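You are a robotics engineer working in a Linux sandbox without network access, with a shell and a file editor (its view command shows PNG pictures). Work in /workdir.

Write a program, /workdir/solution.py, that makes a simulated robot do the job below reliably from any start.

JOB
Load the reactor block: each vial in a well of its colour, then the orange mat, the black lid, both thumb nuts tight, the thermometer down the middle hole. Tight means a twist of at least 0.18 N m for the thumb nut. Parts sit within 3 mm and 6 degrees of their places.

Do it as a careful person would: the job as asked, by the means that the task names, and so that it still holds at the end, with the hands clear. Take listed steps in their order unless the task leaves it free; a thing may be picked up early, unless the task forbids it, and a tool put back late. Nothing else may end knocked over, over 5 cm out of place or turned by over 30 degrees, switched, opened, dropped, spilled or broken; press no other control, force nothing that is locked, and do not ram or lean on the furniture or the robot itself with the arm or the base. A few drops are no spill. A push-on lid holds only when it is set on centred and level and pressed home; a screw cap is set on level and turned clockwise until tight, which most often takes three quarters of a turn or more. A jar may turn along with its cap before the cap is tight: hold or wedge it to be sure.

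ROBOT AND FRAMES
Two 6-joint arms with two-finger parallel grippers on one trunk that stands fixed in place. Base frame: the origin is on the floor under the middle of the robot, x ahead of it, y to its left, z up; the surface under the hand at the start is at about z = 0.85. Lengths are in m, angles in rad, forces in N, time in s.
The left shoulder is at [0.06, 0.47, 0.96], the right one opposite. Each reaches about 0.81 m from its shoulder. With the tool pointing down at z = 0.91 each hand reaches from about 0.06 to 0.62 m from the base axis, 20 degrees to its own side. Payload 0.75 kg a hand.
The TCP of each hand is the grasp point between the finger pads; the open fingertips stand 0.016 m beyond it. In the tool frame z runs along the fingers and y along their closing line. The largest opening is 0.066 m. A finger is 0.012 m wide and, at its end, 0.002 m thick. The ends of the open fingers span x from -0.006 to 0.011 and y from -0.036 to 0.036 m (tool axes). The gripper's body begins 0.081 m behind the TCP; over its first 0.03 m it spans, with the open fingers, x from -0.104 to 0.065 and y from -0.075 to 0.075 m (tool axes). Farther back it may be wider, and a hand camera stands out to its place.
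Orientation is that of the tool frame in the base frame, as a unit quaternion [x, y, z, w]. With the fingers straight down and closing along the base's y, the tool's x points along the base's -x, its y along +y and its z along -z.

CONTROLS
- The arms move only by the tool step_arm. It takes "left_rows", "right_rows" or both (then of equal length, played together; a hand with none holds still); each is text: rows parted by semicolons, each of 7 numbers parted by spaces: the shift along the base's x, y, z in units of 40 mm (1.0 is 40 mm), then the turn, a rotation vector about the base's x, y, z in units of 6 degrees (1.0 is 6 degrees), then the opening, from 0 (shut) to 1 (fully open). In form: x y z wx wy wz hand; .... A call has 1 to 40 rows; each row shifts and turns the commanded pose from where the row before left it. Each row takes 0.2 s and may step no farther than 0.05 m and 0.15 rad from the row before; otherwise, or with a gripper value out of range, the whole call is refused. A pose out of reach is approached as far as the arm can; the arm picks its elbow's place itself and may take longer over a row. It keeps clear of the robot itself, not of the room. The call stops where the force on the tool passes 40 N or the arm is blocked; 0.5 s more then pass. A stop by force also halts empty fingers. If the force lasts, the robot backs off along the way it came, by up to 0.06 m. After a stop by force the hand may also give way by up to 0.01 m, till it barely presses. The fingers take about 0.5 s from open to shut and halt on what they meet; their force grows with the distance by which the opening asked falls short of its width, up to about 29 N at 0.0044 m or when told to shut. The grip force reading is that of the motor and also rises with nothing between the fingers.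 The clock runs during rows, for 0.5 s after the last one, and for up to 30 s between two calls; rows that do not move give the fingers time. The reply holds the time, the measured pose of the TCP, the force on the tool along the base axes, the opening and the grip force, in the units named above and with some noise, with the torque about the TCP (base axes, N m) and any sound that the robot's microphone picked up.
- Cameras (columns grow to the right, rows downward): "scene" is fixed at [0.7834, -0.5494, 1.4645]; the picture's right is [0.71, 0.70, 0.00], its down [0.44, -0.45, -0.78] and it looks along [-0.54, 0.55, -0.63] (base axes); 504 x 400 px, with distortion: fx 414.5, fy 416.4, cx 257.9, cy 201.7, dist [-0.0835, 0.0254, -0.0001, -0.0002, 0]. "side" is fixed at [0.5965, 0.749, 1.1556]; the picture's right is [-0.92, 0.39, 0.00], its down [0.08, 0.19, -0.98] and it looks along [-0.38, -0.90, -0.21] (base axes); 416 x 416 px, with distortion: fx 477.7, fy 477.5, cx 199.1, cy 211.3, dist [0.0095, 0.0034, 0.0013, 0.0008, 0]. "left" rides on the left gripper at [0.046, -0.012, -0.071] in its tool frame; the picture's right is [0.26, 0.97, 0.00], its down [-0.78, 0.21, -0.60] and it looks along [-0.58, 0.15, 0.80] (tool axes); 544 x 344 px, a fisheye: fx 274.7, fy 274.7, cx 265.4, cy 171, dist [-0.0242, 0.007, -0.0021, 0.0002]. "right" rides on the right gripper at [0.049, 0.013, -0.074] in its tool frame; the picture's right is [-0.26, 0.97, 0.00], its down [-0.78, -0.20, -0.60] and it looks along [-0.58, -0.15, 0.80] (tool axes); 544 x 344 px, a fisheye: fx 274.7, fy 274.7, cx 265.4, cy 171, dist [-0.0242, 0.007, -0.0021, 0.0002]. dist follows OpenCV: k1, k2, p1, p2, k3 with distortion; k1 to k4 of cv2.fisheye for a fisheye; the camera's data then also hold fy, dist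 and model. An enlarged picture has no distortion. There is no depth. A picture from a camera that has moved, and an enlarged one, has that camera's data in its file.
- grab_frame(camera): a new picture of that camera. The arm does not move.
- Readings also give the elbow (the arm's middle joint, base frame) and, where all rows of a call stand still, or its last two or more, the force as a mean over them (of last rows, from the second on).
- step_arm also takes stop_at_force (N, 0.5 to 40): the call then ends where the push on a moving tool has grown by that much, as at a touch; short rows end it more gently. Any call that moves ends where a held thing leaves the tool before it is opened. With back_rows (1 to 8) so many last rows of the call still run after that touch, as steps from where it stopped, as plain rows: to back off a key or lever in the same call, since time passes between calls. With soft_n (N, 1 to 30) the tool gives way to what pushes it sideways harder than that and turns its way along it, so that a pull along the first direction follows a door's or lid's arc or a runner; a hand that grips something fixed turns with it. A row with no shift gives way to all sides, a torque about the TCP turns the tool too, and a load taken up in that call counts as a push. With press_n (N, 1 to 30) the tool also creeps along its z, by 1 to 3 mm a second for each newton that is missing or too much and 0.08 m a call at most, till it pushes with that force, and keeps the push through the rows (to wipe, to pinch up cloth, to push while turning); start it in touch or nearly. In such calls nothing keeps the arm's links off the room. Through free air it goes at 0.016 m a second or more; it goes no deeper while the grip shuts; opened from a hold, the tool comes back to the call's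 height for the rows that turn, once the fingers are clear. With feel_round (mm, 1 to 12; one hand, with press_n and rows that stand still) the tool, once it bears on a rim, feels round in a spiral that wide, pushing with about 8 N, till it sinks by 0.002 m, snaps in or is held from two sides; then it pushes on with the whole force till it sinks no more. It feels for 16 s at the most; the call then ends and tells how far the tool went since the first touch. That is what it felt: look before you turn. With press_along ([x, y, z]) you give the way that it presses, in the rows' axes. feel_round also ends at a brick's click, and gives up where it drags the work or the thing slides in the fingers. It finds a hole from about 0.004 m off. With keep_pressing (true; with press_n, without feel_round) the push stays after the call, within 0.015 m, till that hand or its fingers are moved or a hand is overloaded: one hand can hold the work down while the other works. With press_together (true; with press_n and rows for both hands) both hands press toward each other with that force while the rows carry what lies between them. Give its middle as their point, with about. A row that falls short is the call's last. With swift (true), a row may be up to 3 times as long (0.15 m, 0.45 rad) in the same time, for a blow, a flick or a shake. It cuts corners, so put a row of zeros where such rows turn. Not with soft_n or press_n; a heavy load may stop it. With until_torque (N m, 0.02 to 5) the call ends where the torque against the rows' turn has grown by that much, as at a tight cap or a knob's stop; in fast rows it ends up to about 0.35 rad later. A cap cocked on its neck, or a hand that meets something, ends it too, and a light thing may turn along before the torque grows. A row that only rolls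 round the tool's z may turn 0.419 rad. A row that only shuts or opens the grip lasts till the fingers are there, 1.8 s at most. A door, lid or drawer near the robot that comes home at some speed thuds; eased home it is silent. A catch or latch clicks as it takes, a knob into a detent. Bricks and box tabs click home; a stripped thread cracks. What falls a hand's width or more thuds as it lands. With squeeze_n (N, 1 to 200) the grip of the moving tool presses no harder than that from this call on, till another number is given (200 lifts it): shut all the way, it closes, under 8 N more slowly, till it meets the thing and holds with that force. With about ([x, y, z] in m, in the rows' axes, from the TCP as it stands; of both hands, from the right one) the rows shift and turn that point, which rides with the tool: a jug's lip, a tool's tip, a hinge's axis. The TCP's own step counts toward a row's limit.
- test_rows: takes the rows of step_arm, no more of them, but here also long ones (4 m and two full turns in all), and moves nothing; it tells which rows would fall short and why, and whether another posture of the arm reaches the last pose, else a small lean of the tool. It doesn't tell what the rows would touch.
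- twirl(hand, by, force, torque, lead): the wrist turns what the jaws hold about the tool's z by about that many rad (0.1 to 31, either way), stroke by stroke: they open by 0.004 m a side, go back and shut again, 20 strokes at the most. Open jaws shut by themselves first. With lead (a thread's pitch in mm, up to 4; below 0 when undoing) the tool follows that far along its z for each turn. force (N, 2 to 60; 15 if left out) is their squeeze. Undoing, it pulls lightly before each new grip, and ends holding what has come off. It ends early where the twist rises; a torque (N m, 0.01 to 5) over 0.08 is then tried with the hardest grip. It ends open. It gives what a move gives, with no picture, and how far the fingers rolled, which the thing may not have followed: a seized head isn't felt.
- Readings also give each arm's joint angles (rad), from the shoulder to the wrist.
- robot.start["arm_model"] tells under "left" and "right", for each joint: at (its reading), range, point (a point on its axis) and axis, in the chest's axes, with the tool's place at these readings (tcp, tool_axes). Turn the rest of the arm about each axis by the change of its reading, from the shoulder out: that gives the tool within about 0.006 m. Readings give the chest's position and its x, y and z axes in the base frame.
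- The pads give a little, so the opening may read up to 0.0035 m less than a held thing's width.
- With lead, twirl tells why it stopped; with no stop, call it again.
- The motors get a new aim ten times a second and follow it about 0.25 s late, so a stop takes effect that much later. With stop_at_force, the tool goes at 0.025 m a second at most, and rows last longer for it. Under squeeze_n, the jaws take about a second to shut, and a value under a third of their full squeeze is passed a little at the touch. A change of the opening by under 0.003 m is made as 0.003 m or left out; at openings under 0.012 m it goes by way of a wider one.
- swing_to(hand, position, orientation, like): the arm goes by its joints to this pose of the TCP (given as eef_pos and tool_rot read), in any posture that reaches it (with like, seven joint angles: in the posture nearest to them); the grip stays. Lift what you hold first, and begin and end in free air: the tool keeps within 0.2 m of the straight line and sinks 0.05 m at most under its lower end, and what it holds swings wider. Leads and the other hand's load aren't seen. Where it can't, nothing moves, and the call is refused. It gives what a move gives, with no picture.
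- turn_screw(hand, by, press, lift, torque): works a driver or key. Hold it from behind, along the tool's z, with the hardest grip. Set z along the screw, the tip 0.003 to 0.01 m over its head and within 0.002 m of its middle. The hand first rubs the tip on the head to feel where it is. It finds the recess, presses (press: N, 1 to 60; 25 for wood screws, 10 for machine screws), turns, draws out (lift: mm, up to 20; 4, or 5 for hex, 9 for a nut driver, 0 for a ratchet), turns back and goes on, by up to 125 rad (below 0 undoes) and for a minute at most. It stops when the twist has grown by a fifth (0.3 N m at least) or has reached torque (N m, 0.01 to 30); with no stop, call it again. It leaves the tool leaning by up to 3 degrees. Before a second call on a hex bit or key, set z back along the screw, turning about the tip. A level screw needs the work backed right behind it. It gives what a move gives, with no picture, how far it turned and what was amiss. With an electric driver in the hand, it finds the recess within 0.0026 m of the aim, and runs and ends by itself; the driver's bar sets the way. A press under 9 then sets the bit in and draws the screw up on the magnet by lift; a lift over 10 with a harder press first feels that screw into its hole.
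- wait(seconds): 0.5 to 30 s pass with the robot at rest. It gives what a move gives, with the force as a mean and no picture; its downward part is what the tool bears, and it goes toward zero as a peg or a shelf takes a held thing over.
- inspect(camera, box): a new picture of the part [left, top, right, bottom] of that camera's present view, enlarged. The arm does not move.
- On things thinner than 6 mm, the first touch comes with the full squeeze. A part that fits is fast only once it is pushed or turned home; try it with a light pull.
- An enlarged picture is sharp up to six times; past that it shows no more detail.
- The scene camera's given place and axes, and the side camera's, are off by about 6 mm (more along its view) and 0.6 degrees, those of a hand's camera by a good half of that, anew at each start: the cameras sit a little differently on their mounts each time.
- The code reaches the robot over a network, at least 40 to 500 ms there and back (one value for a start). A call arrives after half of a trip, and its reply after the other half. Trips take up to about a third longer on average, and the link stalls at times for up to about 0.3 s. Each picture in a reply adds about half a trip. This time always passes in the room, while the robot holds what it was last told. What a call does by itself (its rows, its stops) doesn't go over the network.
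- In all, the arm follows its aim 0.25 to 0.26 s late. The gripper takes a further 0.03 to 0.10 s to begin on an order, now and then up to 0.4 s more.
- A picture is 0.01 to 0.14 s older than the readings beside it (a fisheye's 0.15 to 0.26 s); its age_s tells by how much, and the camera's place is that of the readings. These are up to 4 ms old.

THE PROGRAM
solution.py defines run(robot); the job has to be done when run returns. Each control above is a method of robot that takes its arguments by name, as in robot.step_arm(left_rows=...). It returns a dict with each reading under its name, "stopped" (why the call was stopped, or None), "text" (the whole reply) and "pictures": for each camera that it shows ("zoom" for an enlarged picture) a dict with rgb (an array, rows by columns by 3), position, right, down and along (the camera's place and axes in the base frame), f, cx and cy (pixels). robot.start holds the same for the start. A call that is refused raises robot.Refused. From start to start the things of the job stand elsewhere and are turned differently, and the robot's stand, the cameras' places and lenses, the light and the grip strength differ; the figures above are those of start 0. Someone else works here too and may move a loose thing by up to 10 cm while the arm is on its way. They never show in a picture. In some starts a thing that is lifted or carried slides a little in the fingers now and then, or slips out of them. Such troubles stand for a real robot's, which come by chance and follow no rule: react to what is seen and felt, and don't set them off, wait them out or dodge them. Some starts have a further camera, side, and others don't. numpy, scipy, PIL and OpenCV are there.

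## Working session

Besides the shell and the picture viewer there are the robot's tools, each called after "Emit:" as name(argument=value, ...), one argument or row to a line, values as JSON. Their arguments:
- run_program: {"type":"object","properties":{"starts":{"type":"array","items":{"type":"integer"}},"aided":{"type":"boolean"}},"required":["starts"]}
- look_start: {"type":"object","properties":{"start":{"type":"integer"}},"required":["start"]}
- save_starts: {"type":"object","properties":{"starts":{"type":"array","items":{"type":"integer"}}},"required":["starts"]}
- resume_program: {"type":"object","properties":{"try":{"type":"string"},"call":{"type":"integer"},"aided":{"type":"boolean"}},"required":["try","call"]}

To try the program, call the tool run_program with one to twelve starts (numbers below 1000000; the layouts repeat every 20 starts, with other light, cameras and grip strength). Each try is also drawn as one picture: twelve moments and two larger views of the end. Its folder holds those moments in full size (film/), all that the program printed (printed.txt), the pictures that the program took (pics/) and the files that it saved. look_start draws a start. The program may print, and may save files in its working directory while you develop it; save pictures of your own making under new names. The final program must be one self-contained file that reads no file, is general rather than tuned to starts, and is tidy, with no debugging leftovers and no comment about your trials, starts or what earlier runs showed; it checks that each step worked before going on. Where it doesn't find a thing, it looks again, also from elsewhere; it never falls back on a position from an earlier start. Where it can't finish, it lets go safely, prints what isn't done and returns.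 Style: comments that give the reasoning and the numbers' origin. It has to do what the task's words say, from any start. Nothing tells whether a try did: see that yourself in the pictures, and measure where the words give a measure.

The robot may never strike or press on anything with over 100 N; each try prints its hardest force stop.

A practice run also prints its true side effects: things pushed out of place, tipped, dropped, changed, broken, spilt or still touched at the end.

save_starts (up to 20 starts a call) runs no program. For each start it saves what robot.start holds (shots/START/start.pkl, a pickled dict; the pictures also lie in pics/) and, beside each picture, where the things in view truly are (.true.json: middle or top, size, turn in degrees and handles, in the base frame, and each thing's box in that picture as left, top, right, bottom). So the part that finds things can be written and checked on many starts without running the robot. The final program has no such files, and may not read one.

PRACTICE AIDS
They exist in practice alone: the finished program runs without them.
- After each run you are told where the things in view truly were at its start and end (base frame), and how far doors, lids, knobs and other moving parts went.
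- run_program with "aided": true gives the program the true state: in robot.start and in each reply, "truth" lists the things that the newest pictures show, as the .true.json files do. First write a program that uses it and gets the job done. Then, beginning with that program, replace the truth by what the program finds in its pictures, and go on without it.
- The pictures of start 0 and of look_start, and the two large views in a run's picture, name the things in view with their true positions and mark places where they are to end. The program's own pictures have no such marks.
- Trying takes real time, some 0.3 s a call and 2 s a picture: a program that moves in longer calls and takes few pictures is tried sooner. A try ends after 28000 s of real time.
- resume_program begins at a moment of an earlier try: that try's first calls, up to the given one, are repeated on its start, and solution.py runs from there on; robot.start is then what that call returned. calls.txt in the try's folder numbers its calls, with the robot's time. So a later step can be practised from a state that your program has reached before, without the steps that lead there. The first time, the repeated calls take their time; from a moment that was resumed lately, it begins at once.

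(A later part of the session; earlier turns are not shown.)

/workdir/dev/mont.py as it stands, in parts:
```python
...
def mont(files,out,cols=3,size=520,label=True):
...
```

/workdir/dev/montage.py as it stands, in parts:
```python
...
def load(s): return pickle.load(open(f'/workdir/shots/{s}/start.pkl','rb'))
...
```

```bash
cd /workdir; cat dev/base.py; echo ------; cat dev/e3.py; echo ------; cat dev/vis0.py; echo -----; cat dev/a4.py
```

```text
import time, pickle, numpy as np, cv2
from scipy.spatial.transform import Rotation as Rot
def rv(v): return Rot.from_rotvec(v).as_matrix()
def lg(R): return Rot.from_matrix(R).as_rotvec()
DOWN=np.diag([-1.,1,-1])
class Log:
    def __init__(s,robot):
        s.r=robot; s.log=[('start',{},robot.start)]; s.last=robot.start; s.Refused=robot.Refused
        s.cmd={h:s.pose(h) for h in('left','right')}; s.g={'left':1.,'right':1.}
    def call(s,name,**k):
        t=time.time(); r=getattr(s.r,name)(**k); r['real']=time.time()-t
        s.log.append((name,k,r))
        if 'left_eef_pos' in r: s.last=r; r['cmd']=dict(s.cmd)
        return r
    def pose(s,h): return np.array(s.last[h+'_eef_pos']),Rot.from_quat(s.last[h+'_tool_rot']).as_matrix()
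    def go(s,h,p,R,g=None,hold=0,step=0.04,**k):
        if g is not None: s.g[h]=g
        p0,R0=s.cmd[h]; d=np.array(p)-p0; w=lg(R@R0.T)
        n=int(max(1,np.ceil(np.linalg.norm(d)/step),np.ceil(np.linalg.norm(w)/0.14)))
        row=' '.join('%.5f'%x for x in np.r_[d/n/0.04,w/n/np.radians(6),s.g[h]])
        rows=[row]*n+['0 0 0 0 0 0 %.4f'%s.g[h]]*hold
        s.cmd[h]=(np.array(p,float),R)
        return s.call('step_arm',**{h+'_rows':';'.join(rows)},**k)
    def zoom(s,h,pts,margin=12):
        p,R=s.pose(h); c=s.r.start['pictures'][h]
        p0=np.array(s.r.start[h+'_eef_pos']);R0=Rot.from_quat(s.r.start[h+'_tool_rot']).as_matrix()
        C=R@R0.T@np.c_[c['right'],c['down'],c['along']]; o=p+R@R0.T@(c['position']-p0)
        X=(np.array(pts)-o)@C
        uv=cv2.fisheye.projectPoints(X[None].astype(float),np.zeros(3),np.zeros(3),np.array([[c['f'],0,c['cx']],[0,c['fy'],c['cy']],[0,0,1]]),c['dist'])[0][0]
        b=np.r_[uv.min(0)-margin,uv.max(0)+margin]; b=np.clip(b,0,[544,344,544,344])
        return s.call('inspect',camera=h,box=[int(x) for x in b])
    def save(s,n): pickle.dump(s.log,open(n,'wb'))
------
from scipy.optimize import least_squares
J=[0,1,3,4,5,6]
def fk(M,q,full=False):
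    R=np.eye(3);t=np.zeros(3);ax=[];pt=[]
    for k,i in enumerate(J):
        a=np.array(M['axis'][i]); a=a/np.linalg.norm(a); Q=rv(a*(q[k]-M['at'][i])); c=np.array(M['point'][i])
        ax.append(R@a); pt.append(R@c+t+[0,0,.96])
        t=t+R@(c-Q@c); R=R@Q
    p=R@M['tcp']+t+[0,0,.96]; R=R@Rot.from_matrix(np.array(M['tool_axes']).T).as_matrix()
    if full: return np.r_[np.cross(ax,p-np.array(pt)).T,np.array(ax).T]
    return p,R
def ik(M,p,R,q):
    for i in range(12):
        a,B=fk(M,q); q=q+np.linalg.solve(fk(M,q,True),np.r_[p-a,lg(R@B.T)])
    return q
def run(robot):
    L=Log(robot); h='right'; M=robot.start['arm_model'][h]
    T={t['name']:t for t in robot.start['truth']}
    mode={-0.184:'B',-0.171:'C',-0.164:'A',-0.138:'D',-0.207:'E'}[T['reactor block']['centre'][1]]
    p=np.array([0.30,-0.08,1.0]); L.call('swing_to',hand=h,position=list(p),orientation=[0,1,0,0]); L.cmd[h]=(p,DOWN)
    qc=ik(M,p,DOWN,np.array(M['at'])[J]); D=np.array([2.5,11.5,9,3.5,3.5,3])*1e-3
    e=np.zeros(6); qr=ik(M,*L.pose(h),qc); out=[]
    def play(path):
        nonlocal qc,qr,e
        rows=[]; p0,R0=fk(M,qc)
        path=[qc+(path[0]-qc)/2]*int(np.linalg.norm(fk(M,path[0])[0]-p0)>0.03)+list(path)
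        for q in path:
            p1,R1=fk(M,q); rows.append(' '.join('%.5f'%x for x in np.r_[(p1-p0)/.04,lg(R1@R0.T)/np.radians(6),1])); p0,R0=p1,R1
        r=L.call('step_arm',right_rows=';'.join(rows)); q1=ik(M,*L.pose(h),qr)
        e=np.clip(e+path[-1]-qc-(q1-qr),-D,D); r['path']=path; r['qr']=q1; qc=path[-1]; qr=q1
    rng=np.random.default_rng(2)
    for k in range(11):
        pt=p+rng.uniform(-.012,.012,3)-[0,0,.004*k]; Rt=rv(rng.uniform(-.05,.05,3))@DOWN; errs=[]
        for it in range(7):
            if it==5: pt=pt-[0,0,.004]
            if it==6: pt=pt-[0,0,.018]
            pr,Rr=L.pose(h); qt=ik(M,pt,Rt,qr); dq=qt-qr
            if mode=='A': play([qc+dq])
            elif mode=='D':
                c=qc+dq-(e if it==0 else 0); play([c+D*a*np.sign(dq) for a in(1,1,1.3,1.3,-1.3,-1.3,1.1,1.1,-1,-1,.85,.85,0)])
            else:
                if mode in'CE' and 0<it<6:
                    Jm=fk(M,qr,True); cols=[3,4]+([1] if it==5 or abs(pt[2]-pr[2])>.0012 else [])
                    if it==1 and np.linalg.norm((pt-pr)[:2])>0.003: cols=[0,1,2,3,4,5]
                    else: dq=np.zeros(6); dq[cols]=np.linalg.lstsq(Jm[:len(cols)][:,cols],(pt-pr)[:len(cols)],rcond=None)[0]
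                s=np.sign(dq)*(np.abs(dq)>np.array([.6,1,1,1,1,2])*1e-3)
                c=qc-e+dq*np.abs(s)
                play([c+s*D]*2+([c+s*D,c+s*D,c] if mode=='E' else []))
            errs.append(1000*(L.pose(h)[0]-pt))
        out.append(errs)
    out=np.array(out); L.save('e3.pkl')
    print(mode,'hor rms',np.round(np.sqrt((out[...,:2]**2).sum(-1).mean(0)),2),'max',np.round(np.sqrt((out[...,:2]**2).sum(-1).max(0)),2),'z',np.round(np.sqrt((out[...,2]**2).mean(0)),2))
------
import sys; sys.path.insert(0,'/workdir/dev')
from base import *
from scipy.optimize import least_squares
from scipy.ndimage import map_coordinates, gaussian_filter
HUES={'red':0,'yellow':45,'green':132,'blue':220,'purple':272}
def rings(rgb):
    hsv=cv2.cvtColor(cv2.GaussianBlur(rgb,(0,0),0.8),cv2.COLOR_RGB2HSV_FULL).astype(float); h=hsv[...,0]*360/256
    out=[]
    for c,h0 in HUES.items():
        m=((np.abs((h-h0+180)%360-180)<{'red':14,'yellow':14}.get(c,24))&(hsv[...,1]>{'yellow':130}.get(c,70))&(hsv[...,2]>50)).astype(np.uint8)
        cs,hi=cv2.findContours(m,cv2.RETR_CCOMP,cv2.CHAIN_APPROX_NONE)
        for k,ct in enumerate(cs):
            if hi[0][k][3]>=0 or hi[0][k][2]<0 or len(ct)<40: continue
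            e=cv2.fitEllipse(ct); A=np.pi*e[1][0]*e[1][1]/4
            if abs(cv2.contourArea(ct)/A-1)>0.03: continue
            f=np.zeros_like(m); cv2.drawContours(f,[ct],0,1,-1)
            fill=(m&f).sum()/f.sum()
            if 0.3<fill<0.7: out.append((c,np.array(e[0]),e))
    return out
PAT=[['red','yellow','green','blue','purple'],['blue','purple','red','yellow','green']]
def wells(px=0.028,py=0.028): return [(PAT[j][i],np.array([(i-2)*px,(j-.5)*py,0])) for j in range(2) for i in range(5)]
def K(p): return np.array([[p['f'],0,p['cx']],[0,p.get('fy',p['f']),p['cy']],[0,0,1]])
def proj(p,R,t,X):
    Y=X@R.T+t; return np.c_[Y[:,0]/Y[:,2]*p['f']+p['cx'],Y[:,1]/Y[:,2]*p['f']+p['cy']]
def pnp(p,W):
    import itertools
    rs=rings(p['rgb']); best=(0,None)
    if len(rs)<5: return None
    X=np.array([w[1] for w in W]); rng=np.random.default_rng(0)
    for it in range(300):
        idx=rng.choice(len(rs),4,replace=False); js=[rng.choice([j for j,w in enumerate(W) if w[0]==rs[i][0]]) for i in idx]
        if len(set(js))<4: continue
        H=cv2.getPerspectiveTransform(X[js,:2].astype('f4'),np.array([rs[i][1] for i in idx],'f4'))
        uv=cv2.perspectiveTransform(X[None,:,:2],H)[0]
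        m=[(j,i) for j in range(10) for i in range(len(rs)) if rs[i][0]==W[j][0] and np.linalg.norm(uv[j]-rs[i][1])<6]
        if len(set(i for j,i in m))>best[0]: best=(len(set(i for j,i in m)),m)
    if best[0]<6: return None
    m=best[1]
    ok,r,t=cv2.solvePnP(X[[j for j,i in m]],np.array([rs[i][1] for j,i in m]),K(p),None,flags=cv2.SOLVEPNP_IPPE)
    return rv(r.ravel()),t.ravel()
def edges(p,R,t,W,rad,w=4):
    im=gaussian_filter(p['rgb'].astype(float),(0.7,0.7,0)); a=np.linspace(0,2*np.pi,48,endpoint=False); d=np.c_[np.cos(a),np.sin(a),0*a]
    out=[]
    for j,(c,x) in enumerate(W):
        uv=proj(p,R,t,x+rad*d); tn=proj(p,R,t,x+rad*d+1e-5*np.c_[-d[:,1],d[:,0],0*a])-uv; n=np.c_[tn[:,1],-tn[:,0]]; n/=np.linalg.norm(n,axis=1)[:,None]
        n*=np.sign(np.sum(n*(uv-proj(p,R,t,x[None])),1))[:,None]
        s=np.arange(-w,w+.01,.25); P=uv[:,None]+n[:,None]*s[None,:,None]
        v=np.stack([map_coordinates(im[...,k],[P[...,1],P[...,0]],order=1,cval=np.nan) for k in range(3)],-1)
        ch=v.max(-1)-v.min(-1); g=ch[:,:-4]-ch[:,4:]
        for i in range(len(a)):
            if np.isnan(g[i]).any() or g[i].max()<8 or v[i,-1].mean()<80: continue
            gg=np.maximum(g[i]-0.4*g[i].max(),0); o=(gg*s[2:-2]).sum()/gg.sum()
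            out.append((j,d[i],uv[i]+n[i]*o,n[i]))
    return [np.array(x) for x in zip(*out)]
def refine(p,R,t,geo=(0.028,0.028,0.0128),free=False):
    geo=np.array(geo)
    for w in(7,4,3):
        j,d,uv,n=edges(p,R,t,wells(*geo[:2]),geo[2],w)
        def f(x):
            g=geo+np.r_[0,x[6:]] if free else geo
            X=np.array([q[1] for q in wells(*g[:2])])[j]+g[2]*d
            return np.sum((proj(p,rv(x[:3])@R,t+x[3:6],X)-uv)*n,1)
        s=least_squares(f,np.zeros(8 if free else 6),loss='soft_l1',f_scale=0.3,x_scale=0.001); x=s.x
        R=rv(x[:3])@R;t=t+x[3:6]
        if free: geo=geo+np.r_[0,x[6:]]
    return R,t,geo,np.median(np.abs(s.fun))
-----
from vis0 import *
np.set_printoptions(precision=2,suppress=True,linewidth=200)
out=pickle.load(open('cal1.pkl','rb'))
J=[0,1,3,4,5,6]
def fk(M,q,full=False):
    R=np.eye(3);t=np.zeros(3); ax=[];pt=[]
    for k,i in enumerate(J):
        ax.append(R@M['axis'][i]); pt.append(R@M['point'][i]+t+[0,0,.96])
        Q=rv(np.array(M['axis'][i])*(q[k]-M['at'][i])); c=np.array(M['point'][i])
        t=t+R@(c-Q@c); R=R@Q
    T=Rot.from_matrix(np.array(M['tool_axes']).T).as_matrix()
    if full: return R@M['tcp']+t+[0,0,.96],R@T,np.array(ax),np.array(pt)
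    return R@M['tcp']+t+[0,0,.96],R@T
def grav(M,q):
    p,R,ax,pt=fk(M,q,True)
    masses=[(1,(pt[1]+pt[2])/2,0.8),(2,(pt[2]+pt[3])/2,0.35),(3,(pt[3]+pt[4])/2,0.4),(4,pt[5],0.15),(5,p-0.09*R[:,2]-0.02*R[:,0],0.6)]
    return np.array([sum(ax[j]@np.cross(c-pt[j],[0,0,-9.81*m]) for k,c,m in masses if k>=j) for j in range(6)])
if __name__=='__main__':
  for s in (0,3,8,15):
    D,AM,b,cam,p0,q0=out[s]; M=AM['right']; print(s,b['centre'],b['yaw'])
    pf,Rf=fk(M,np.array(M['at'])[J]); Cn=Rf.T@Rot.from_matrix(np.c_[cam['right'],cam['down'],cam['along']]).as_matrix(); cn=Rf.T@(cam['position']-pf)
    for d in D:
        Rr=Rot.from_matrix(d['Rr']).as_matrix()
        def f(q):
            p,R=fk(M,q); return np.r_[p+R@cn-d['pr'],0.2*lg(R@Cn@Rr.T)]
        d['qq']=least_squares(f,d['q'][J]).x; d['g']=grav(M,d['qq']); d['dir']=np.sign(d['q'][J]-d['q0'][J])
    for mode in ('off','off+cam','off+cam+grav','off+cam+grav+back','off+cam+grav+gain','off+cam+grav+base'):
        def f(x,prior=True):
            r=[]
            Rb=rv([0,0,np.radians(b['yaw'])+x[3]]); pb=np.r_[b['centre'][:2],0.885]+x[:3]
            for d in D:
                q=d['qq']+x[4:10]
                if 'grav' in mode: q=q+x[17:23]*d['g']
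                if 'back' in mode: q=q+x[23:29]*d['dir']
                if 'gain' in mode: q=q+x[23:29]*(d['qq']-np.array(M['at'])[J])
                p,R=fk(M,q)
                if 'base' in mode: p=rv(x[23:26])@(p-[.06,-.47,.9])+[.06,-.47,.9]+x[26:29]; R=rv(x[23:26])@R
                pc=p+R@(cn+('cam' in mode)*x[10:13]); Rc=R@rv(('cam' in mode)*x[13:16])@Cn
                # error at the block
                X=Rc@(d['Rc'].T@(-d['pc']*(1+x[16])))+pc-pb
                r.append(np.r_[X*1000,np.degrees(lg(Rc@(Rb@d['Rc']).T))*3])
            r=np.array(r)
            return np.r_[r.ravel(),x[:2]*1000,x[2]*50,x[3]*100,x[4:]*3] if prior else r
        x=least_squares(f,np.zeros(29),x_scale=0.01).x; r=f(x,False)
        print(mode,'rms mm',r[:,:3].std(0),'deg',r[:,3:].std(0)/3)
        if 'grav' in mode: print('    blk',x[:3]*1000,'%.2f'%np.degrees(x[3]),'off',np.degrees(x[4:10]),'cam',x[10:13]*1000,np.degrees(x[13:16]),'scale %.4f'%(1.079*(1+x[16])*28),'g',np.degrees(x[17:23]),'x',np.degrees(x[23:]))
```

View /workdir/start0/pics/000_scene.png

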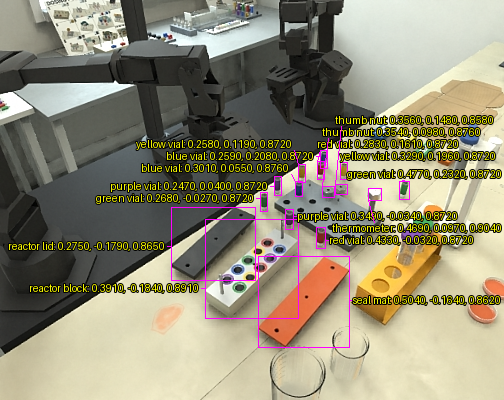

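```bash
cd /workdir; ls runs/005_start13/pics runs/005_start5/pics runs/005_start0/pics | head -120; cat dev/e2.py; cat dev/mont.py; python3 -c "
import json;print(json.dumps(json.load(open('shots/0/pics/000_scene.true.json')))[:3000])"
```

```text
runs/005_start0/pics:
000_left.json
000_left.png
000_right.json
000_right.png
000_scene.json
000_scene.png
000_side.json
000_side.png

runs/005_start13/pics:
000_left.json
000_left.png
000_right.json
000_right.png
000_scene.json
000_scene.png
000_side.json
000_side.png
003_right.json
003_right.png
006_right.json
006_right.png
008_right.json
008_right.png
009_zoom.json
009_zoom.png
011_right.json
011_right.png
012_zoom.json
012_zoom.png
015_left.json
015_left.png
017_left.json
017_left.png
019_left.json
019_left.png
020_zoom.json
020_zoom.png
023_left.json
023_left.png
024_zoom.json
024_zoom.png
030_zoom.json
030_zoom.png
035_zoom.json
035_zoom.png
039_zoom.json
039_zoom.png
044_zoom.json
044_zoom.png
049_zoom.json
049_zoom.png
054_zoom.json
054_zoom.png
059_zoom.json
059_zoom.png
063_zoom.json
063_zoom.png
070_zoom.json
070_zoom.png
075_zoom.json
075_zoom.png
079_zoom.json
079_zoom.png
084_zoom.json
084_zoom.png
089_zoom.json
089_zoom.png

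runs/005_start5/pics:
000_left.json
000_left.png
000_right.json
000_right.png
000_scene.json
000_scene.png
000_side.json
000_side.png
003_right.json
003_right.png
006_right.json
006_right.png
008_right.json
008_right.png
009_zoom.json
009_zoom.png
012_right.json
012_right.png
013_zoom.json
013_zoom.png
015_left.json
015_left.png
018_left.json
018_left.png
020_left.json
020_left.png
021_zoom.json
021_zoom.png
024_left.json
024_left.png
025_zoom.json
025_zoom.png
031_zoom.json
031_zoom.png
036_zoom.json
036_zoom.png
041_zoom.json
041_zoom.png
046_zoom.json
046_zoom.png
051_zoom.json
051_zoom.png
056_zoom.json
056_zoom.png
061_zoom.json
061_zoom.png
066_zoom.json
066_zoom.png
073_zoom.json
J=[0,1,3,4,5,6]
def fk(M,q):
    R=np.eye(3);t=np.zeros(3)
    for k,i in enumerate(J):
        a=np.array(M['axis'][i]); Q=rv(a/np.linalg.norm(a)*(q[k]-M['at'][i])); c=np.array(M['point'][i])
        t=t+R@(c-Q@c); R=R@Q
    return R@M['tcp']+t+[0,0,.96],R@Rot.from_matrix(np.array(M['tool_axes']).T).as_matrix()
def ik(M,p,R,q0):
    from scipy.optimize import least_squares
    def f(q):
        a,B=fk(M,q); return np.r_[a-p,0.2*lg(B@R.T)]
    return least_squares(f,q0).x
def run(robot):
    L=Log(robot); h='right'; M=robot.start['arm_model'][h]
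    T={t['name']:t for t in robot.start['truth']}
    p=np.array([0.36,-0.2,1.0])
    L.go(h,p,DOWN,hold=3)
    q=ik(M,p,DOWN,np.array(M['at'])[J])
    yaw=T['reactor block']['yaw']
    if yaw==-84:
      for j,st,pre in((0,0.0005,0.02),(1,0.0005,0.04),(2,0.0005,0.04)):
        q[j]+=pre; L.go(h,*fk(M,q))
        for i in range(22):
            q[j]+=st; r=L.go(h,*fk(M,q)); r['q']=q.copy(); r['j']=j
        q[j]-=pre
      L.save('e2.pkl'); return
    for hh in('right','left'):
      for g in(1.0,0.6,0.23,0.0):
        L.go(hh,*L.cmd[hh],g=g,hold=2)
        L.call('grab_frame',camera=hh)
        if g in(0.23,0.0): L.call('inspect',camera=hh,box=[200,90,340,230])
    L.go(h,*L.cmd[h],g=1.0)
    def look(h,X,yaw,dist,size,tilt=0):
        az=np.arctan2(X[1]-(.47 if h=='left' else -.47),X[0]-.06)
        R=rv([0,0,az+yaw])@rv([0,-tilt,0])@DOWN
        L.go(h,L.cmd[h][0]*[1,1,0]+[0,0,1.03],L.cmd[h][1])
        p=np.array(X)-R@[0.0,0,dist]
        L.go(h,np.r_[p[:2],max(p[2],1.03)],R); L.go(h,p,R,g=1.,hold=2)
        L.zoom(h,[np.array(X)+size*s*e for e in np.eye(3) for s in(-1,1)],4)
    for n in('reactor lid','seal mat'):
        t=T[n]; a=np.radians(t['yaw']); u=np.array([np.cos(a),np.sin(a),0]); u*=-np.sign(u[1])
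        c=np.array(t['centre'])
        look('right',c+0.089*u,0,0.07,0.02); look('right',c,0,0.09,0.02,0.2); look('right',c,-0.5,0.17,0.12,0.2)
    t=T['reactor block']; a=np.radians(t['yaw']); u=np.array([np.cos(a),np.sin(a),0]); u*=-np.sign(u[1]); c=np.array(t['centre'])
    look('right',c+0.089*u+[0,0,.03],0,0.05,0.03,0.5)
    look('right',c+0.089*u+[0,0,.04],0,0.04,0.008,0.3)
    L.go('right',np.array([0.3,-0.4,1.08]),DOWN)
    for t in robot.start['truth']:
        if t['name']=='thumb nut' and t['centre'][1]>0: look('left',t['centre'],0,0.06,0.018,0.3)
    c=np.array(T['thermometer']['centre'])
    look('left',c,0,0.08,0.045,0.6)
    look('left',c+[-.084,-.04,-.03],0,0.2,0.11,0.)
    t=[t for t in robot.start['truth'] if 'vial' in t['name'] and t['centre'][1]>.2][0]
    look('left',t['centre'],0,0.06,0.028,0.4)
    L.save('e2.pkl')
import sys,cv2,numpy as np
def mont(files,out,cols=3,size=520,label=True):
    ims=[]
    for f in files:
        im=cv2.imread(f) if isinstance(f,str) else f
        s=size/max(im.shape[:2]); im=cv2.resize(im,None,fx=s,fy=s,interpolation=cv2.INTER_AREA if s<1 else cv2.INTER_CUBIC)
        if label and isinstance(f,str): cv2.putText(im,f.split('/')[-1][:-4],(4,16),0,0.5,(255,0,255),1)
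        ims.append(im)
    H=max(i.shape[0] for i in ims); W=max(i.shape[1] for i in ims)
    rows=(len(ims)+cols-1)//cols
    o=np.zeros((rows*H,cols*W,3),np.uint8)
    for k,i in enumerate(ims): o[k//cols*H:k//cols*H+i.shape[0],k%cols*W:k%cols*W+i.shape[1]]=i
    cv2.imwrite(out,o)
if __name__=='__main__':
    mont(sys.argv[4:],sys.argv[1],int(sys.argv[2]),int(sys.argv[3]))
{"time_s": 0.0, "things": [{"name": "reactor block", "centre": [0.391, -0.184, 0.891], "size": [0.208, 0.058, 0.083], "yaw": -84.0, "tilt": 0, "foot_top_z": [0.85, 0.933], "box": [205, 219, 298, 318]}, {"name": "red vial", "centre": [0.433, -0.032, 0.872], "size": [0.015, 0.015, 0.045], "yaw": 105.0, "tilt": 0, "foot_top_z": [0.85, 0.895], "box": [316, 227, 325, 248]}, {"name": "yellow vial", "centre": [0.329, 0.196, 0.872], "size": [0.015, 0.015, 0.045], "yaw": 158.0, "tilt": 0, "foot_top_z": [0.85, 0.895], "box": [340, 162, 347, 179]}, {"name": "green vial", "centre": [0.268, -0.027, 0.872], "size": [0.015, 0.015, 0.045], "yaw": -74.0, "tilt": 0, "foot_top_z": [0.85, 0.895], "box": [260, 192, 267, 211]}, {"name": "blue vial", "centre": [0.259, 0.208, 0.872], "size": [0.015, 0.015, 0.045], "yaw": 115.0, "tilt": 0, "foot_top_z": [0.85, 0.895], "box": [320, 150, 327, 168]}, {"name": "purple vial", "centre": [0.349, -0.034, 0.872], "size": [0.015, 0.015, 0.045], "yaw": -95.0, "tilt": 0, "foot_top_z": [0.85, 0.895], "box": [285, 209, 293, 229]}, {"name": "blue vial", "centre": [0.301, 0.055, 0.876], "size": [0.015, 0.015, 0.045], "yaw": 138.0, "tilt": 0, "foot_top_z": [0.854, 0.899], "box": [295, 181, 302, 196]}, {"name": "purple vial", "centre": [0.247, 0.04, 0.872], "size": [0.015, 0.015, 0.045], "yaw": 89.0, "tilt": 0, "foot_top_z": [0.85, 0.895], "box": [274, 176, 281, 195]}, {"name": "red vial", "centre":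 [0.283, 0.161, 0.872], "size": [0.015, 0.015, 0.045], "yaw": -157.0, "tilt": 0, "foot_top_z": [0.85, 0.895], "box": [317, 161, 324, 179]}, {"name": "yellow vial", "centre": [0.258, 0.119, 0.872], "size": [0.015, 0.015, 0.045], "yaw": 40.0, "tilt": 0, "foot_top_z": [0.85, 0.895], "box": [298, 164, 305, 182]}, {"name": "green vial", "centre": [0.477, 0.232, 0.872], "size": [0.015, 0.015, 0.045], "yaw": 76.0, "tilt": 0, "foot_top_z": [0.85, 0.895], "box": [399, 181, 409, 199]}, {"name": "seal mat", "centre": [0.504, -0.164, 0.862], "size": [0.208, 0.058, 0.005], "yaw": -85.0, "tilt": 0, "foot_top_z": [0.86, 0.865], "box": [258, 256, 349, 347]}, {"name": "reactor lid", "centre": [0.275, -0.179, 0.865], "size": [0.208, 0.058, 0.01], "yaw": -80.0, "tilt": 0, "foot_top_z": [0.86, 0.87], "box": [171, 207, 255, 280]}, {"name": "thermometer", "centre": [0.469, 0.097, 0.904], "size": [0.027, 0.027, 0.069], "yaw": -90.0, "tilt": 0, "foot_top_z": [0.87, 0.939], "box": [368, 188, 381, 200]}, {"name": "thumb nut", "centre": [0.354, 0.098, 0.876], "size": [0.027, 0.027, 0.016], "yaw": -144.0, "tilt": 0, "foot_top_z": [0.868, 0.884], "box": [322, 186, 334, 197]}, {"name": "thumb nut", "centre": [0.356, 0.148, 0.858], "size": [0.027, 0.027, 0.016], "yaw": 16.0, "tilt": 0, "foot_top_z": [0.85, 0.866], "box": [335, 184, 347, 194]}]}
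```

```bash
cd /workdir; P=runs/005_start13/pics; python3 dev/mont.py v/a.png 4 400 $P/030_zoom.png $P/035_zoom.png $P/039_zoom.png $P/044_zoom.png $P/049_zoom.png $P/054_zoom.png $P/059_zoom.png $P/063_zoom.png $P/070_zoom.png $P/075_zoom.png $P/079_zoom.png $P/089_zoom.png; python3 dev/mont.py v/b.png 3 540 $P/003_right.png $P/006_right.png $P/008_right.png $P/009_zoom.png $P/011_right.png $P/084_zoom.png
```

```text
(no output)
```

View /workdir/v/a.png

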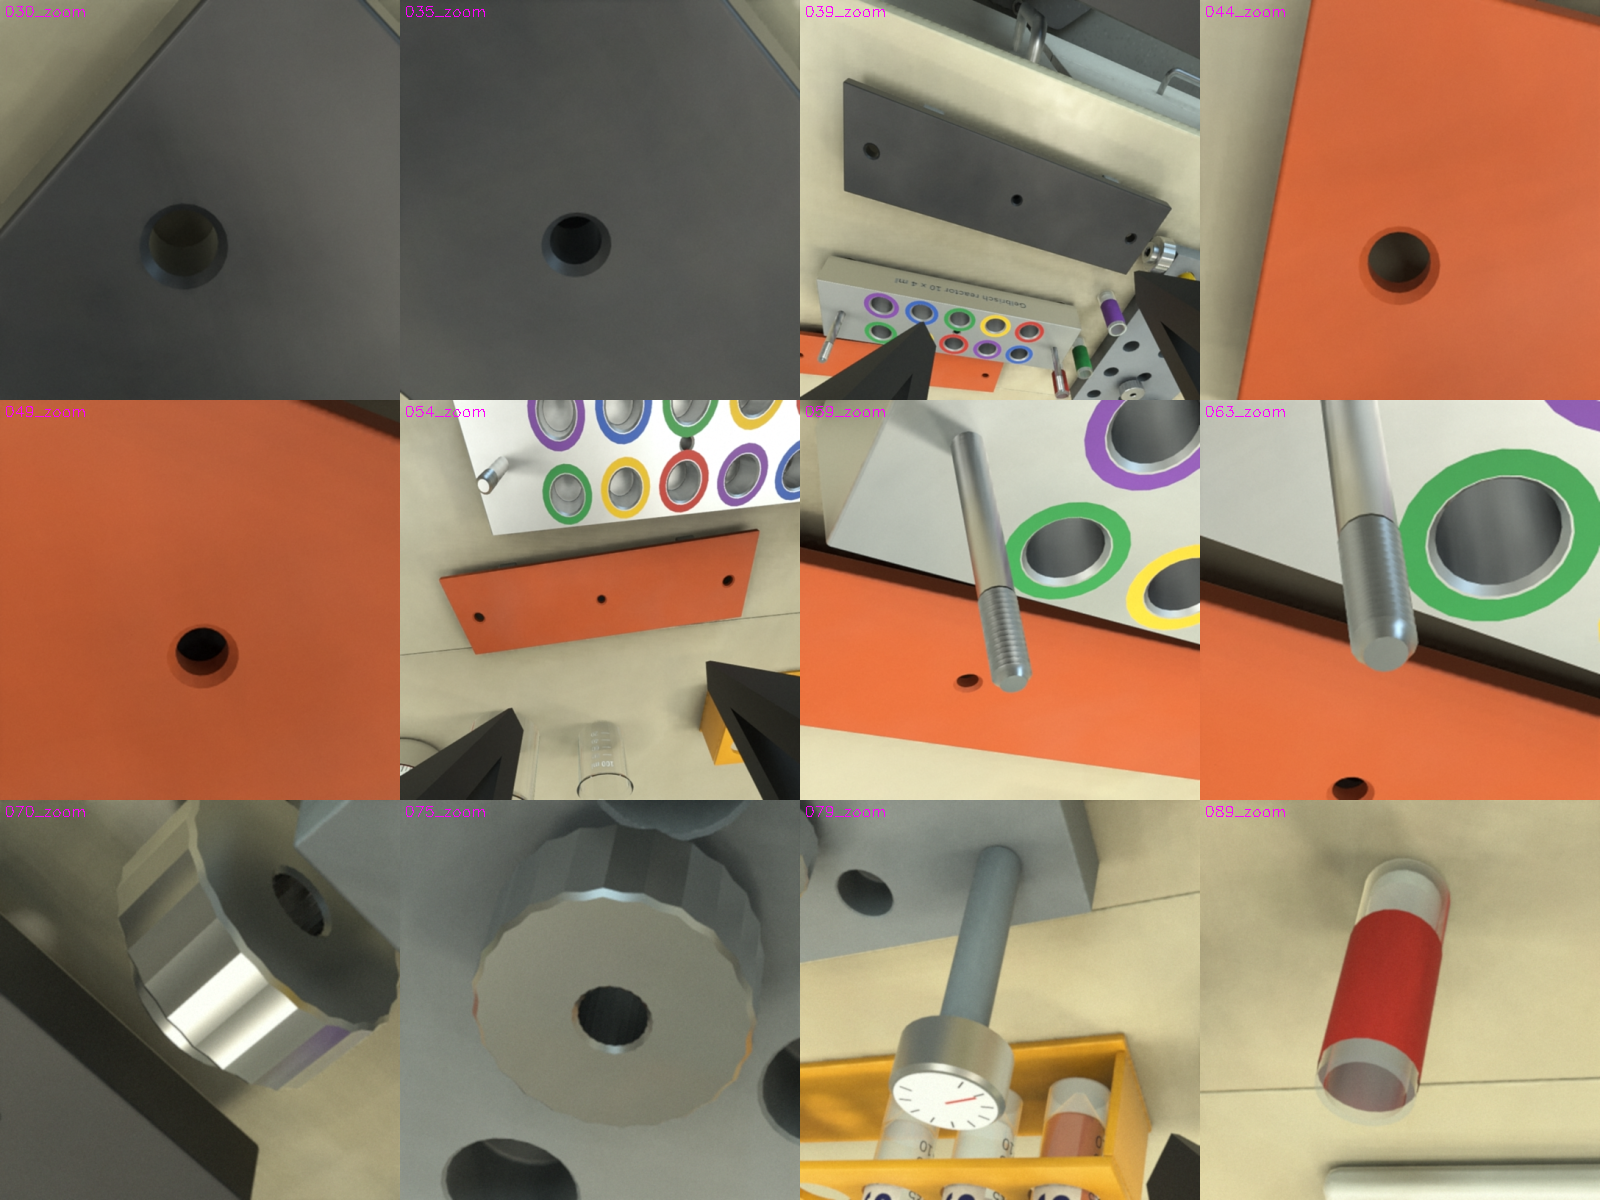

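View /workdir/v/b.png

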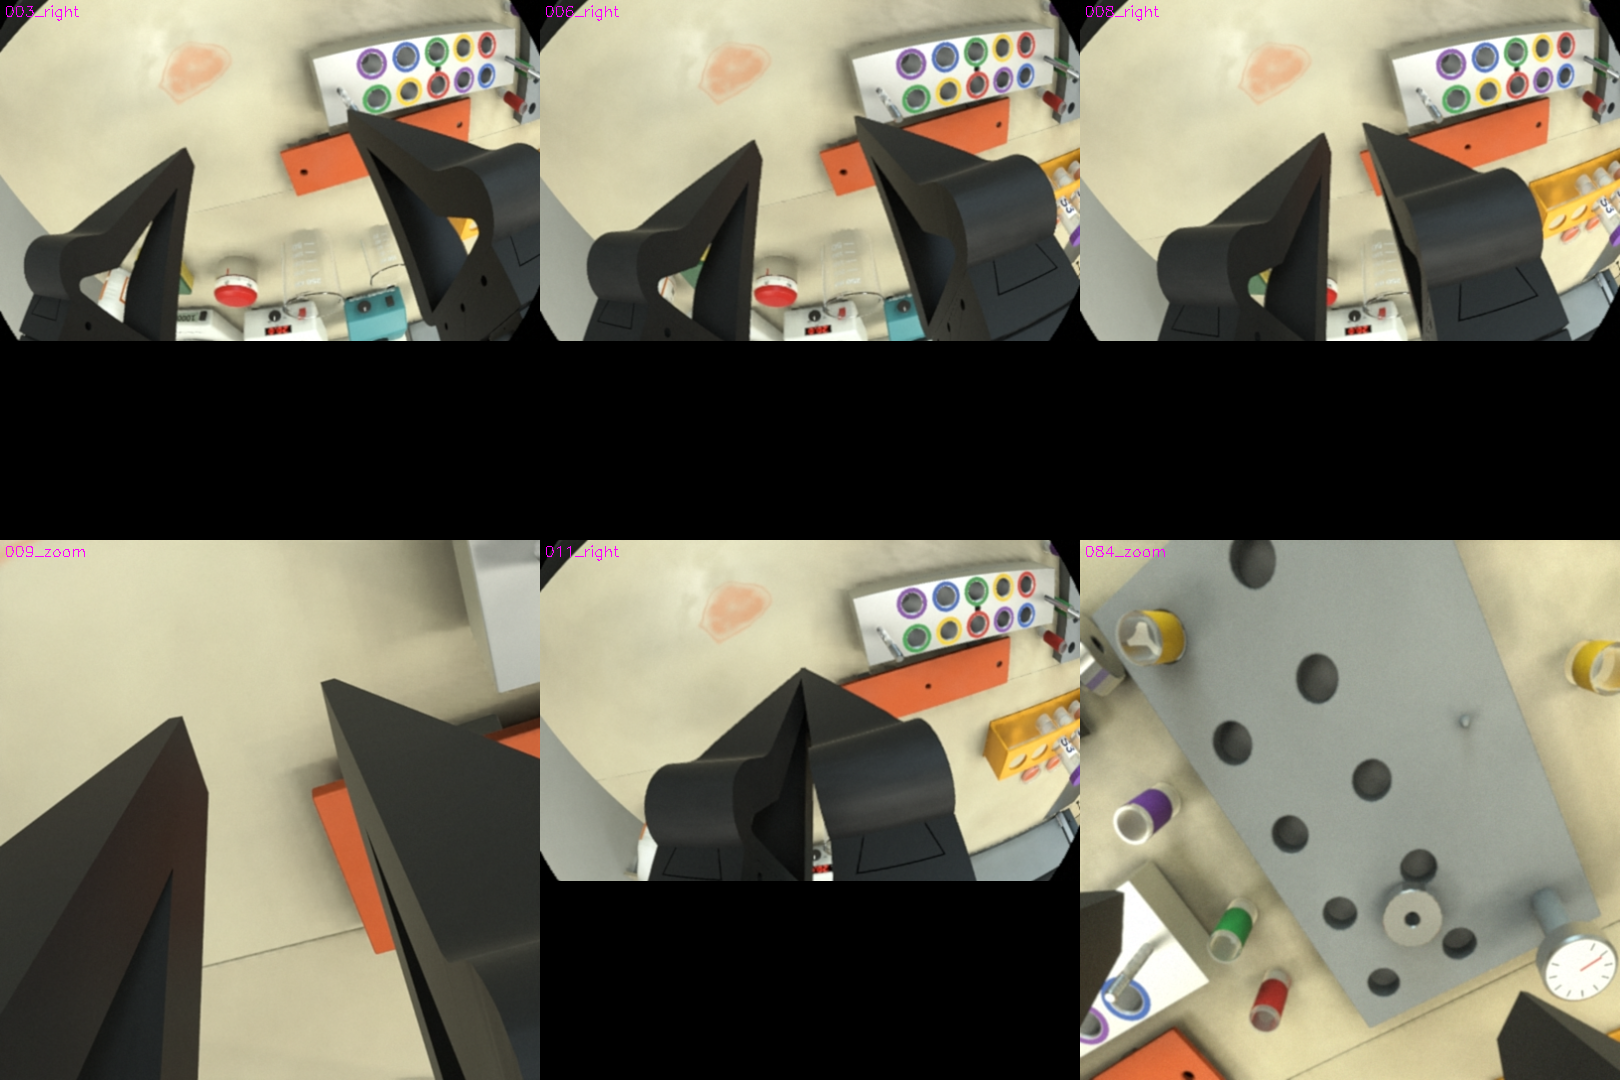

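```bash
cd /workdir; cat > dev/truth.py <<'E'
import json,glob,pickle,numpy as np
def truth(s):
    out={}
    for f in sorted(glob.glob('/workdir/shots/%d/pics/*.true.json'%(s%20))):
        for t in json.load(open(f))['things']: out[(t['name'],tuple(t['centre']))]=t
    return list(out.values())
E
python3 - <<'E'
import sys; sys.path.insert(0,'dev')
from truth import *
S={'L':np.array([.06,.47]),'R':np.array([.06,-.47])}
for s in range(20):
    T=truth(s); g=lambda n:[t for t in T if t['name']==n]
    b=g('reactor block')[0]; a=np.radians(b['yaw']); u=np.array([np.cos(a),np.sin(a)]); u*=np.sign(u[1]); c=np.array(b['centre'][:2])
    d=lambda p:'R%.3f L%.3f'%(np.linalg.norm(np.array(p[:2])-S['R']),np.linalg.norm(np.array(p[:2])-S['L']))
    V=np.array([t['centre'] for t in T if 'vial' in t['name']]); D=np.linalg.norm(V[:,None,:2]-V[None,:,:2],axis=2)+np.eye(len(V))
    print(s,'stud+',d(c+.089*u),'| mid',d(c),'| mat',d(g('seal mat')[0]['centre']),'| lid',d(g('reactor lid')[0]['centre'])[:6],'| th',d(g('thermometer')[0]['centre']),'| nv',len(V),'mind %.3f'%D.min(),'far %.3f'%max(min(np.linalg.norm(v[:2]-S[k]) for k in S) for v in V))
st=pickle.load(open('shots/0/start.pkl','rb')); M=st['arm_model']['right']
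for k,v in M.items(): print(k,np.round(v,4).tolist())
E
```

```text
0 stud+ R0.494 L0.651 | mid R0.437 L0.733 | mat R0.539 L0.774 | lid R0.362 | th R0.699 L0.554 | nv 10 mind 0.049 far 0.575
1 stud+ R0.590 L0.552 | mid R0.520 L0.628 | mat R0.559 L0.719 | lid R0.426 | th R0.782 L0.492 | nv 10 mind 0.050 far 0.589
2 stud+ R0.527 L0.600 | mid R0.460 L0.679 | mat R0.519 L0.763 | lid R0.438 | th R0.740 L0.521 | nv 10 mind 0.035 far 0.585
3 stud+ R0.502 L0.637 | mid R0.436 L0.716 | mat R0.509 L0.764 | lid R0.383 | th R0.699 L0.554 | nv 10 mind 0.038 far 0.592
4 stud+ R0.526 L0.706 | mid R0.473 L0.783 | mat R0.568 L0.795 | lid R0.349 | th R0.729 L0.591 | nv 10 mind 0.036 far 0.550
5 stud+ R0.503 L0.680 | mid R0.444 L0.757 | mat R0.511 L0.793 | lid R0.412 | th R0.729 L0.591 | nv 10 mind 0.035 far 0.648
6 stud+ R0.603 L0.515 | mid R0.531 L0.591 | mat R0.603 L0.667 | lid R0.494 | th R0.825 L0.466 | nv 10 mind 0.036 far 0.555
7 stud+ R0.557 L0.654 | mid R0.488 L0.722 | mat R0.579 L0.794 | lid R0.410 | th R0.769 L0.561 | nv 10 mind 0.038 far 0.649
8 stud+ R0.509 L0.632 | mid R0.444 L0.711 | mat R0.499 L0.823 | lid R0.372 | th R0.699 L0.554 | nv 10 mind 0.048 far 0.565
9 stud+ R0.540 L0.673 | mid R0.483 L0.750 | mat R0.538 L0.821 | lid R0.411 | th R0.729 L0.591 | nv 10 mind 0.047 far 0.600
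10 stud+ R0.502 L0.695 | mid R0.443 L0.771 | mat R0.558 L0.843 | lid R0.372 | th R0.691 L0.624 | nv 10 mind 0.040 far 0.573
11 stud+ R0.465 L0.701 | mid R0.403 L0.778 | mat R0.488 L0.846 | lid R0.274 | th R0.659 L0.588 | nv 10 mind 0.035 far 0.530
12 stud+ R0.482 L0.709 | mid R0.445 L0.795 | mat R0.554 L0.850 | lid R0.378 | th R0.729 L0.591 | nv 10 mind 0.054 far 0.612
13 stud+ R0.598 L0.551 | mid R0.526 L0.624 | mat R0.548 L0.708 | lid R0.479 | th R0.782 L0.492 | nv 10 mind 0.038 far 0.564
14 stud+ R0.507 L0.699 | mid R0.458 L0.780 | mat R0.538 L0.828 | lid R0.369 | th R0.691 L0.624 | nv 10 mind 0.042 far 0.585
15 stud+ R0.533 L0.614 | mid R0.473 L0.695 | mat R0.512 L0.802 | lid R0.350 | th R0.740 L0.521 | nv 10 mind 0.042 far 0.528
16 stud+ R0.534 L0.703 | mid R0.463 L0.766 | mat R0.578 L0.810 | lid R0.364 | th R0.729 L0.591 | nv 10 mind 0.047 far 0.579
17 stud+ R0.668 L0.545 | mid R0.597 L0.612 | mat R0.675 L0.674 | lid R0.500 | th R0.851 L0.510 | nv 10 mind 0.040 far 0.524
18 stud+ R0.622 L0.653 | mid R0.561 L0.722 | mat R0.611 L0.849 | lid R0.443 | th R0.800 L0.603 | nv 10 mind 0.035 far 0.631
19 stud+ R0.531 L0.613 | mid R0.456 L0.684 | mat R0.537 L0.737 | lid R0.396 | th R0.740 L0.521 | nv 10 mind 0.045 far 0.614
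at [0.6868, 0.0354, 0.0, 1.4872, -0.0007, 1.6354, 0.6835]
range [[-3.0543, 3.0543], [-1.8151, 1.2217], [0.0, 0.0], [0.0349, 3.1067], [-3.0543, 3.0543], [-1.8326, 2.1991], [-3.0543, 3.0543]]
point [[0.06, -0.47, -0.048], [0.06, -0.47, 0.0], [0.06, -0.47, 0.0], [0.1142, -0.4255, 0.2977], [0.2687, -0.2989, 0.3073], [0.3459, -0.2355, 0.3122], [0.3447, -0.2367, 0.2074]]
axis [[0.0, 0.0, 1.0], [-0.6341, 0.7732, 0.0], [0.0, 0.0, 0.0], [-0.6341, 0.7732, 0.0], [0.7723, 0.6334, 0.0482], [-0.6341, 0.7733, -0.0008], [-0.0121, -0.011, -0.9999]]Traceback (most recent call last):
  File "<stdin>", line 11, in <module>
    return _wrapfunc(a, 'round', decimals=decimals, out=out)
    return _wrapit(obj, method, *args, **kwds)
    result = getattr(arr, method)(*args, **kwds)
numpy._core._exceptions._UFuncOutputCastingError: Cannot cast ufunc 'multiply' output from dtype('float64') to dtype('bool') with casting rule 'same_kind'
```

```bash
cd /workdir; python3 - <<'E'
import pickle,numpy as np
np.set_printoptions(precision=4,suppress=True,linewidth=200)
from scipy.spatial.transform import Rotation as Rot
for s in (0,1,5,12,18):
  st=pickle.load(open('shots/%d/start.pkl'%s,'rb'))
  for h in('left','right'):
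    M=st['arm_model'][h]; P=np.array(M['point']); 
    R=Rot.from_quat(st[h+'_tool_rot']).as_matrix(); c=st['pictures'][h]
    print(s,h,P[1],np.linalg.norm(P[3]-P[1]).round(4),np.linalg.norm(P[5]-P[3]).round(4),np.linalg.norm(M['tcp']-P[5]).round(4),st['chest position'],R.T@(c['position']-np.array(st[h+'_eef_pos'])),R.T@c['along'],np.round(st[h+'_eef_pos'],2))
print(M.keys(),[k for k in st],c.keys()); print(st['arm_model']['left']['range']); print(st['arm_model']['left']['axis'])
E
sed -n 1,12p runs/007_start0/calls.txt | cut -c1-200; ls runs/007_start0
```

```text
0 left [0.06 0.47 0.  ] 0.3059 0.3 0.1997 [-0.0, 0.0001, 0.96] [ 0.0464 -0.0113 -0.0708] [-0.5761  0.1527  0.8029] [0.28 0.07 1.07]
0 right [ 0.06 -0.47  0.  ] 0.3058 0.3 0.1998 [-0.0, 0.0001, 0.96] [ 0.0486  0.0121 -0.0745] [-0.5776 -0.1542  0.8017] [ 0.34 -0.24  1.07]
1 left [0.06 0.47 0.  ] 0.3059 0.3 0.1997 [-0.0001, -0.0, 0.9599] [ 0.049  -0.0117 -0.074 ] [-0.5779  0.1524  0.8017] [0.31 0.17 1.07]
1 right [ 0.06 -0.47  0.  ] 0.3059 0.3 0.1997 [-0.0001, -0.0, 0.9599] [ 0.0481  0.012  -0.0753] [-0.5757 -0.1546  0.8029] [ 0.29 -0.04  1.07]
5 left [0.06 0.47 0.  ] 0.3059 0.2999 0.1998 [0.0001, -0.0001, 0.9599] [ 0.0485 -0.0139 -0.0742] [-0.5769  0.1515  0.8026] [0.34 0.7  1.07]
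5 right [ 0.06 -0.47  0.  ] 0.3059 0.3 0.1997 [0.0001, -0.0001, 0.9599] [ 0.0487  0.0136 -0.0751] [-0.5762 -0.1537  0.8028] [ 0.26 -0.12  1.07]
12 left [0.06 0.47 0.  ] 0.3058 0.3 0.1997 [0.0001, 0.0001, 0.9601] [ 0.0476 -0.0134 -0.0741] [-0.5759  0.1544  0.8028] [0.28 0.08 1.07]
12 right [ 0.06 -0.47  0.  ] 0.3058 0.3 0.1997 [0.0001, 0.0001, 0.9601] [ 0.0491  0.0132 -0.0745] [-0.5752 -0.1531  0.8035] [ 0.26 -0.13  1.07]
18 left [0.06 0.47 0.  ] 0.3059 0.3 0.1997 [0.0001, -0.0, 0.96] [ 0.0503 -0.0125 -0.0736] [-0.5757  0.1525  0.8033] [0.27 0.11 1.07]
18 right [ 0.06 -0.47  0.  ] 0.3059 0.3 0.1997 [0.0001, -0.0, 0.96] [ 0.0479  0.0123 -0.075 ] [-0.576  -0.1536  0.8029] [ 0.28 -0.09  1.07]
dict_keys(['at', 'range', 'point', 'axis', 'slides', 'tcp', 'tool_axes']) ['stopped', 'text', 'time', 'left_eef_pos', 'left_tool_rot', 'left_wrist_force', 'left_ft_torque', 'left_gripper_width', 'left_grip_force', 'left_joint angles', 'left_elbow', 'right_eef_pos', 'right_tool_rot', 'right_wrist_force', 'right_ft_torque', 'right_gripper_width', 'right_grip_force', 'right_joint angles', 'right_elbow', 'chest position', 'chest axes', 'pictures', 'arm_model'] dict_keys(['position', 'right', 'down', 'along', 'f', 'cx', 'cy', 'fy', 'dist', 'model', 'age_s', 'rgb'])
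[[-3.05433, 3.05433], [-1.81514, 1.22173], [0.0, 0.0], [0.03491, 3.10669], [-3.05433, 3.05433], [-1.8326, 2.19911], [-3.05433, 3.05433]]
[[0.0, 0.0, -1.0], [0.8668, 0.4987, 0.0], [0.0, 0.0, 0.0], [0.8668, 0.4987, 0.0], [-0.496, 0.862, -0.1043], [0.8667, 0.4988, 0.0002], [0.0088, -0.0157, 0.9998]]
1 1.3 s swing_to
2 2.6 s step_arm
3 4.0 s step_arm
4 5.4 s step_arm
5 6.8 s step_arm
6 8.1 s step_arm
7 9.4 s step_arm
8 10.7 s step_arm
9 12.0 s step_arm
10 13.3 s step_arm
11 14.6 s step_arm
12 15.9 s step_arm
calls.txt
e3.pkl
film
film.png
pics
printed.txt
solution.py
```

```bash
cd /workdir; python3 - <<'E'
import pickle,numpy as np,cv2,sys
sys.path.insert(0,'dev')
from mont import mont
np.set_printoptions(precision=2,suppress=True,linewidth=200)
from scipy.spatial.transform import Rotation as Rot
ims=[]
for h in('left','right'):
  A=[];acc=0
  for s in range(20):
    st=pickle.load(open('shots/%d/start.pkl'%s,'rb'))
    R=Rot.from_quat(st[h+'_tool_rot']).as_matrix(); c=st['pictures'][h]
    A.append(np.r_[1000*R.T@(c['position']-np.array(st[h+'_eef_pos'])),np.degrees(Rot.from_matrix(R.T@np.c_[c['right'],c['down'],c['along']]).as_euler('ZXZ')),c['f'],c['cx'],c['cy'],st[h+'_gripper_width']*1000])
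    acc=acc+(c['rgb'].max(2)<75)/20
  A=np.array(A); print(h,A.mean(0),A.std(0))
  ims.append(cv2.cvtColor((acc*255).astype(np.uint8),cv2.COLOR_GRAY2BGR))
mont(ims,'v/a.png',2,800)
E
```

```text
left [  48.41  -12.96  -73.86 -104.85   36.61   18.    274.7   265.4   171.     66.01] [  1.     0.89   0.74   0.09   0.07 179.02   0.     0.     0.     0.08]
right [ 48.52  12.93 -74.88 -75.1   36.64  71.95 274.7  265.4  171.    66.01] [  0.59   0.64   0.24   0.08   0.08 164.88   0.     0.     0.     0.08]
```

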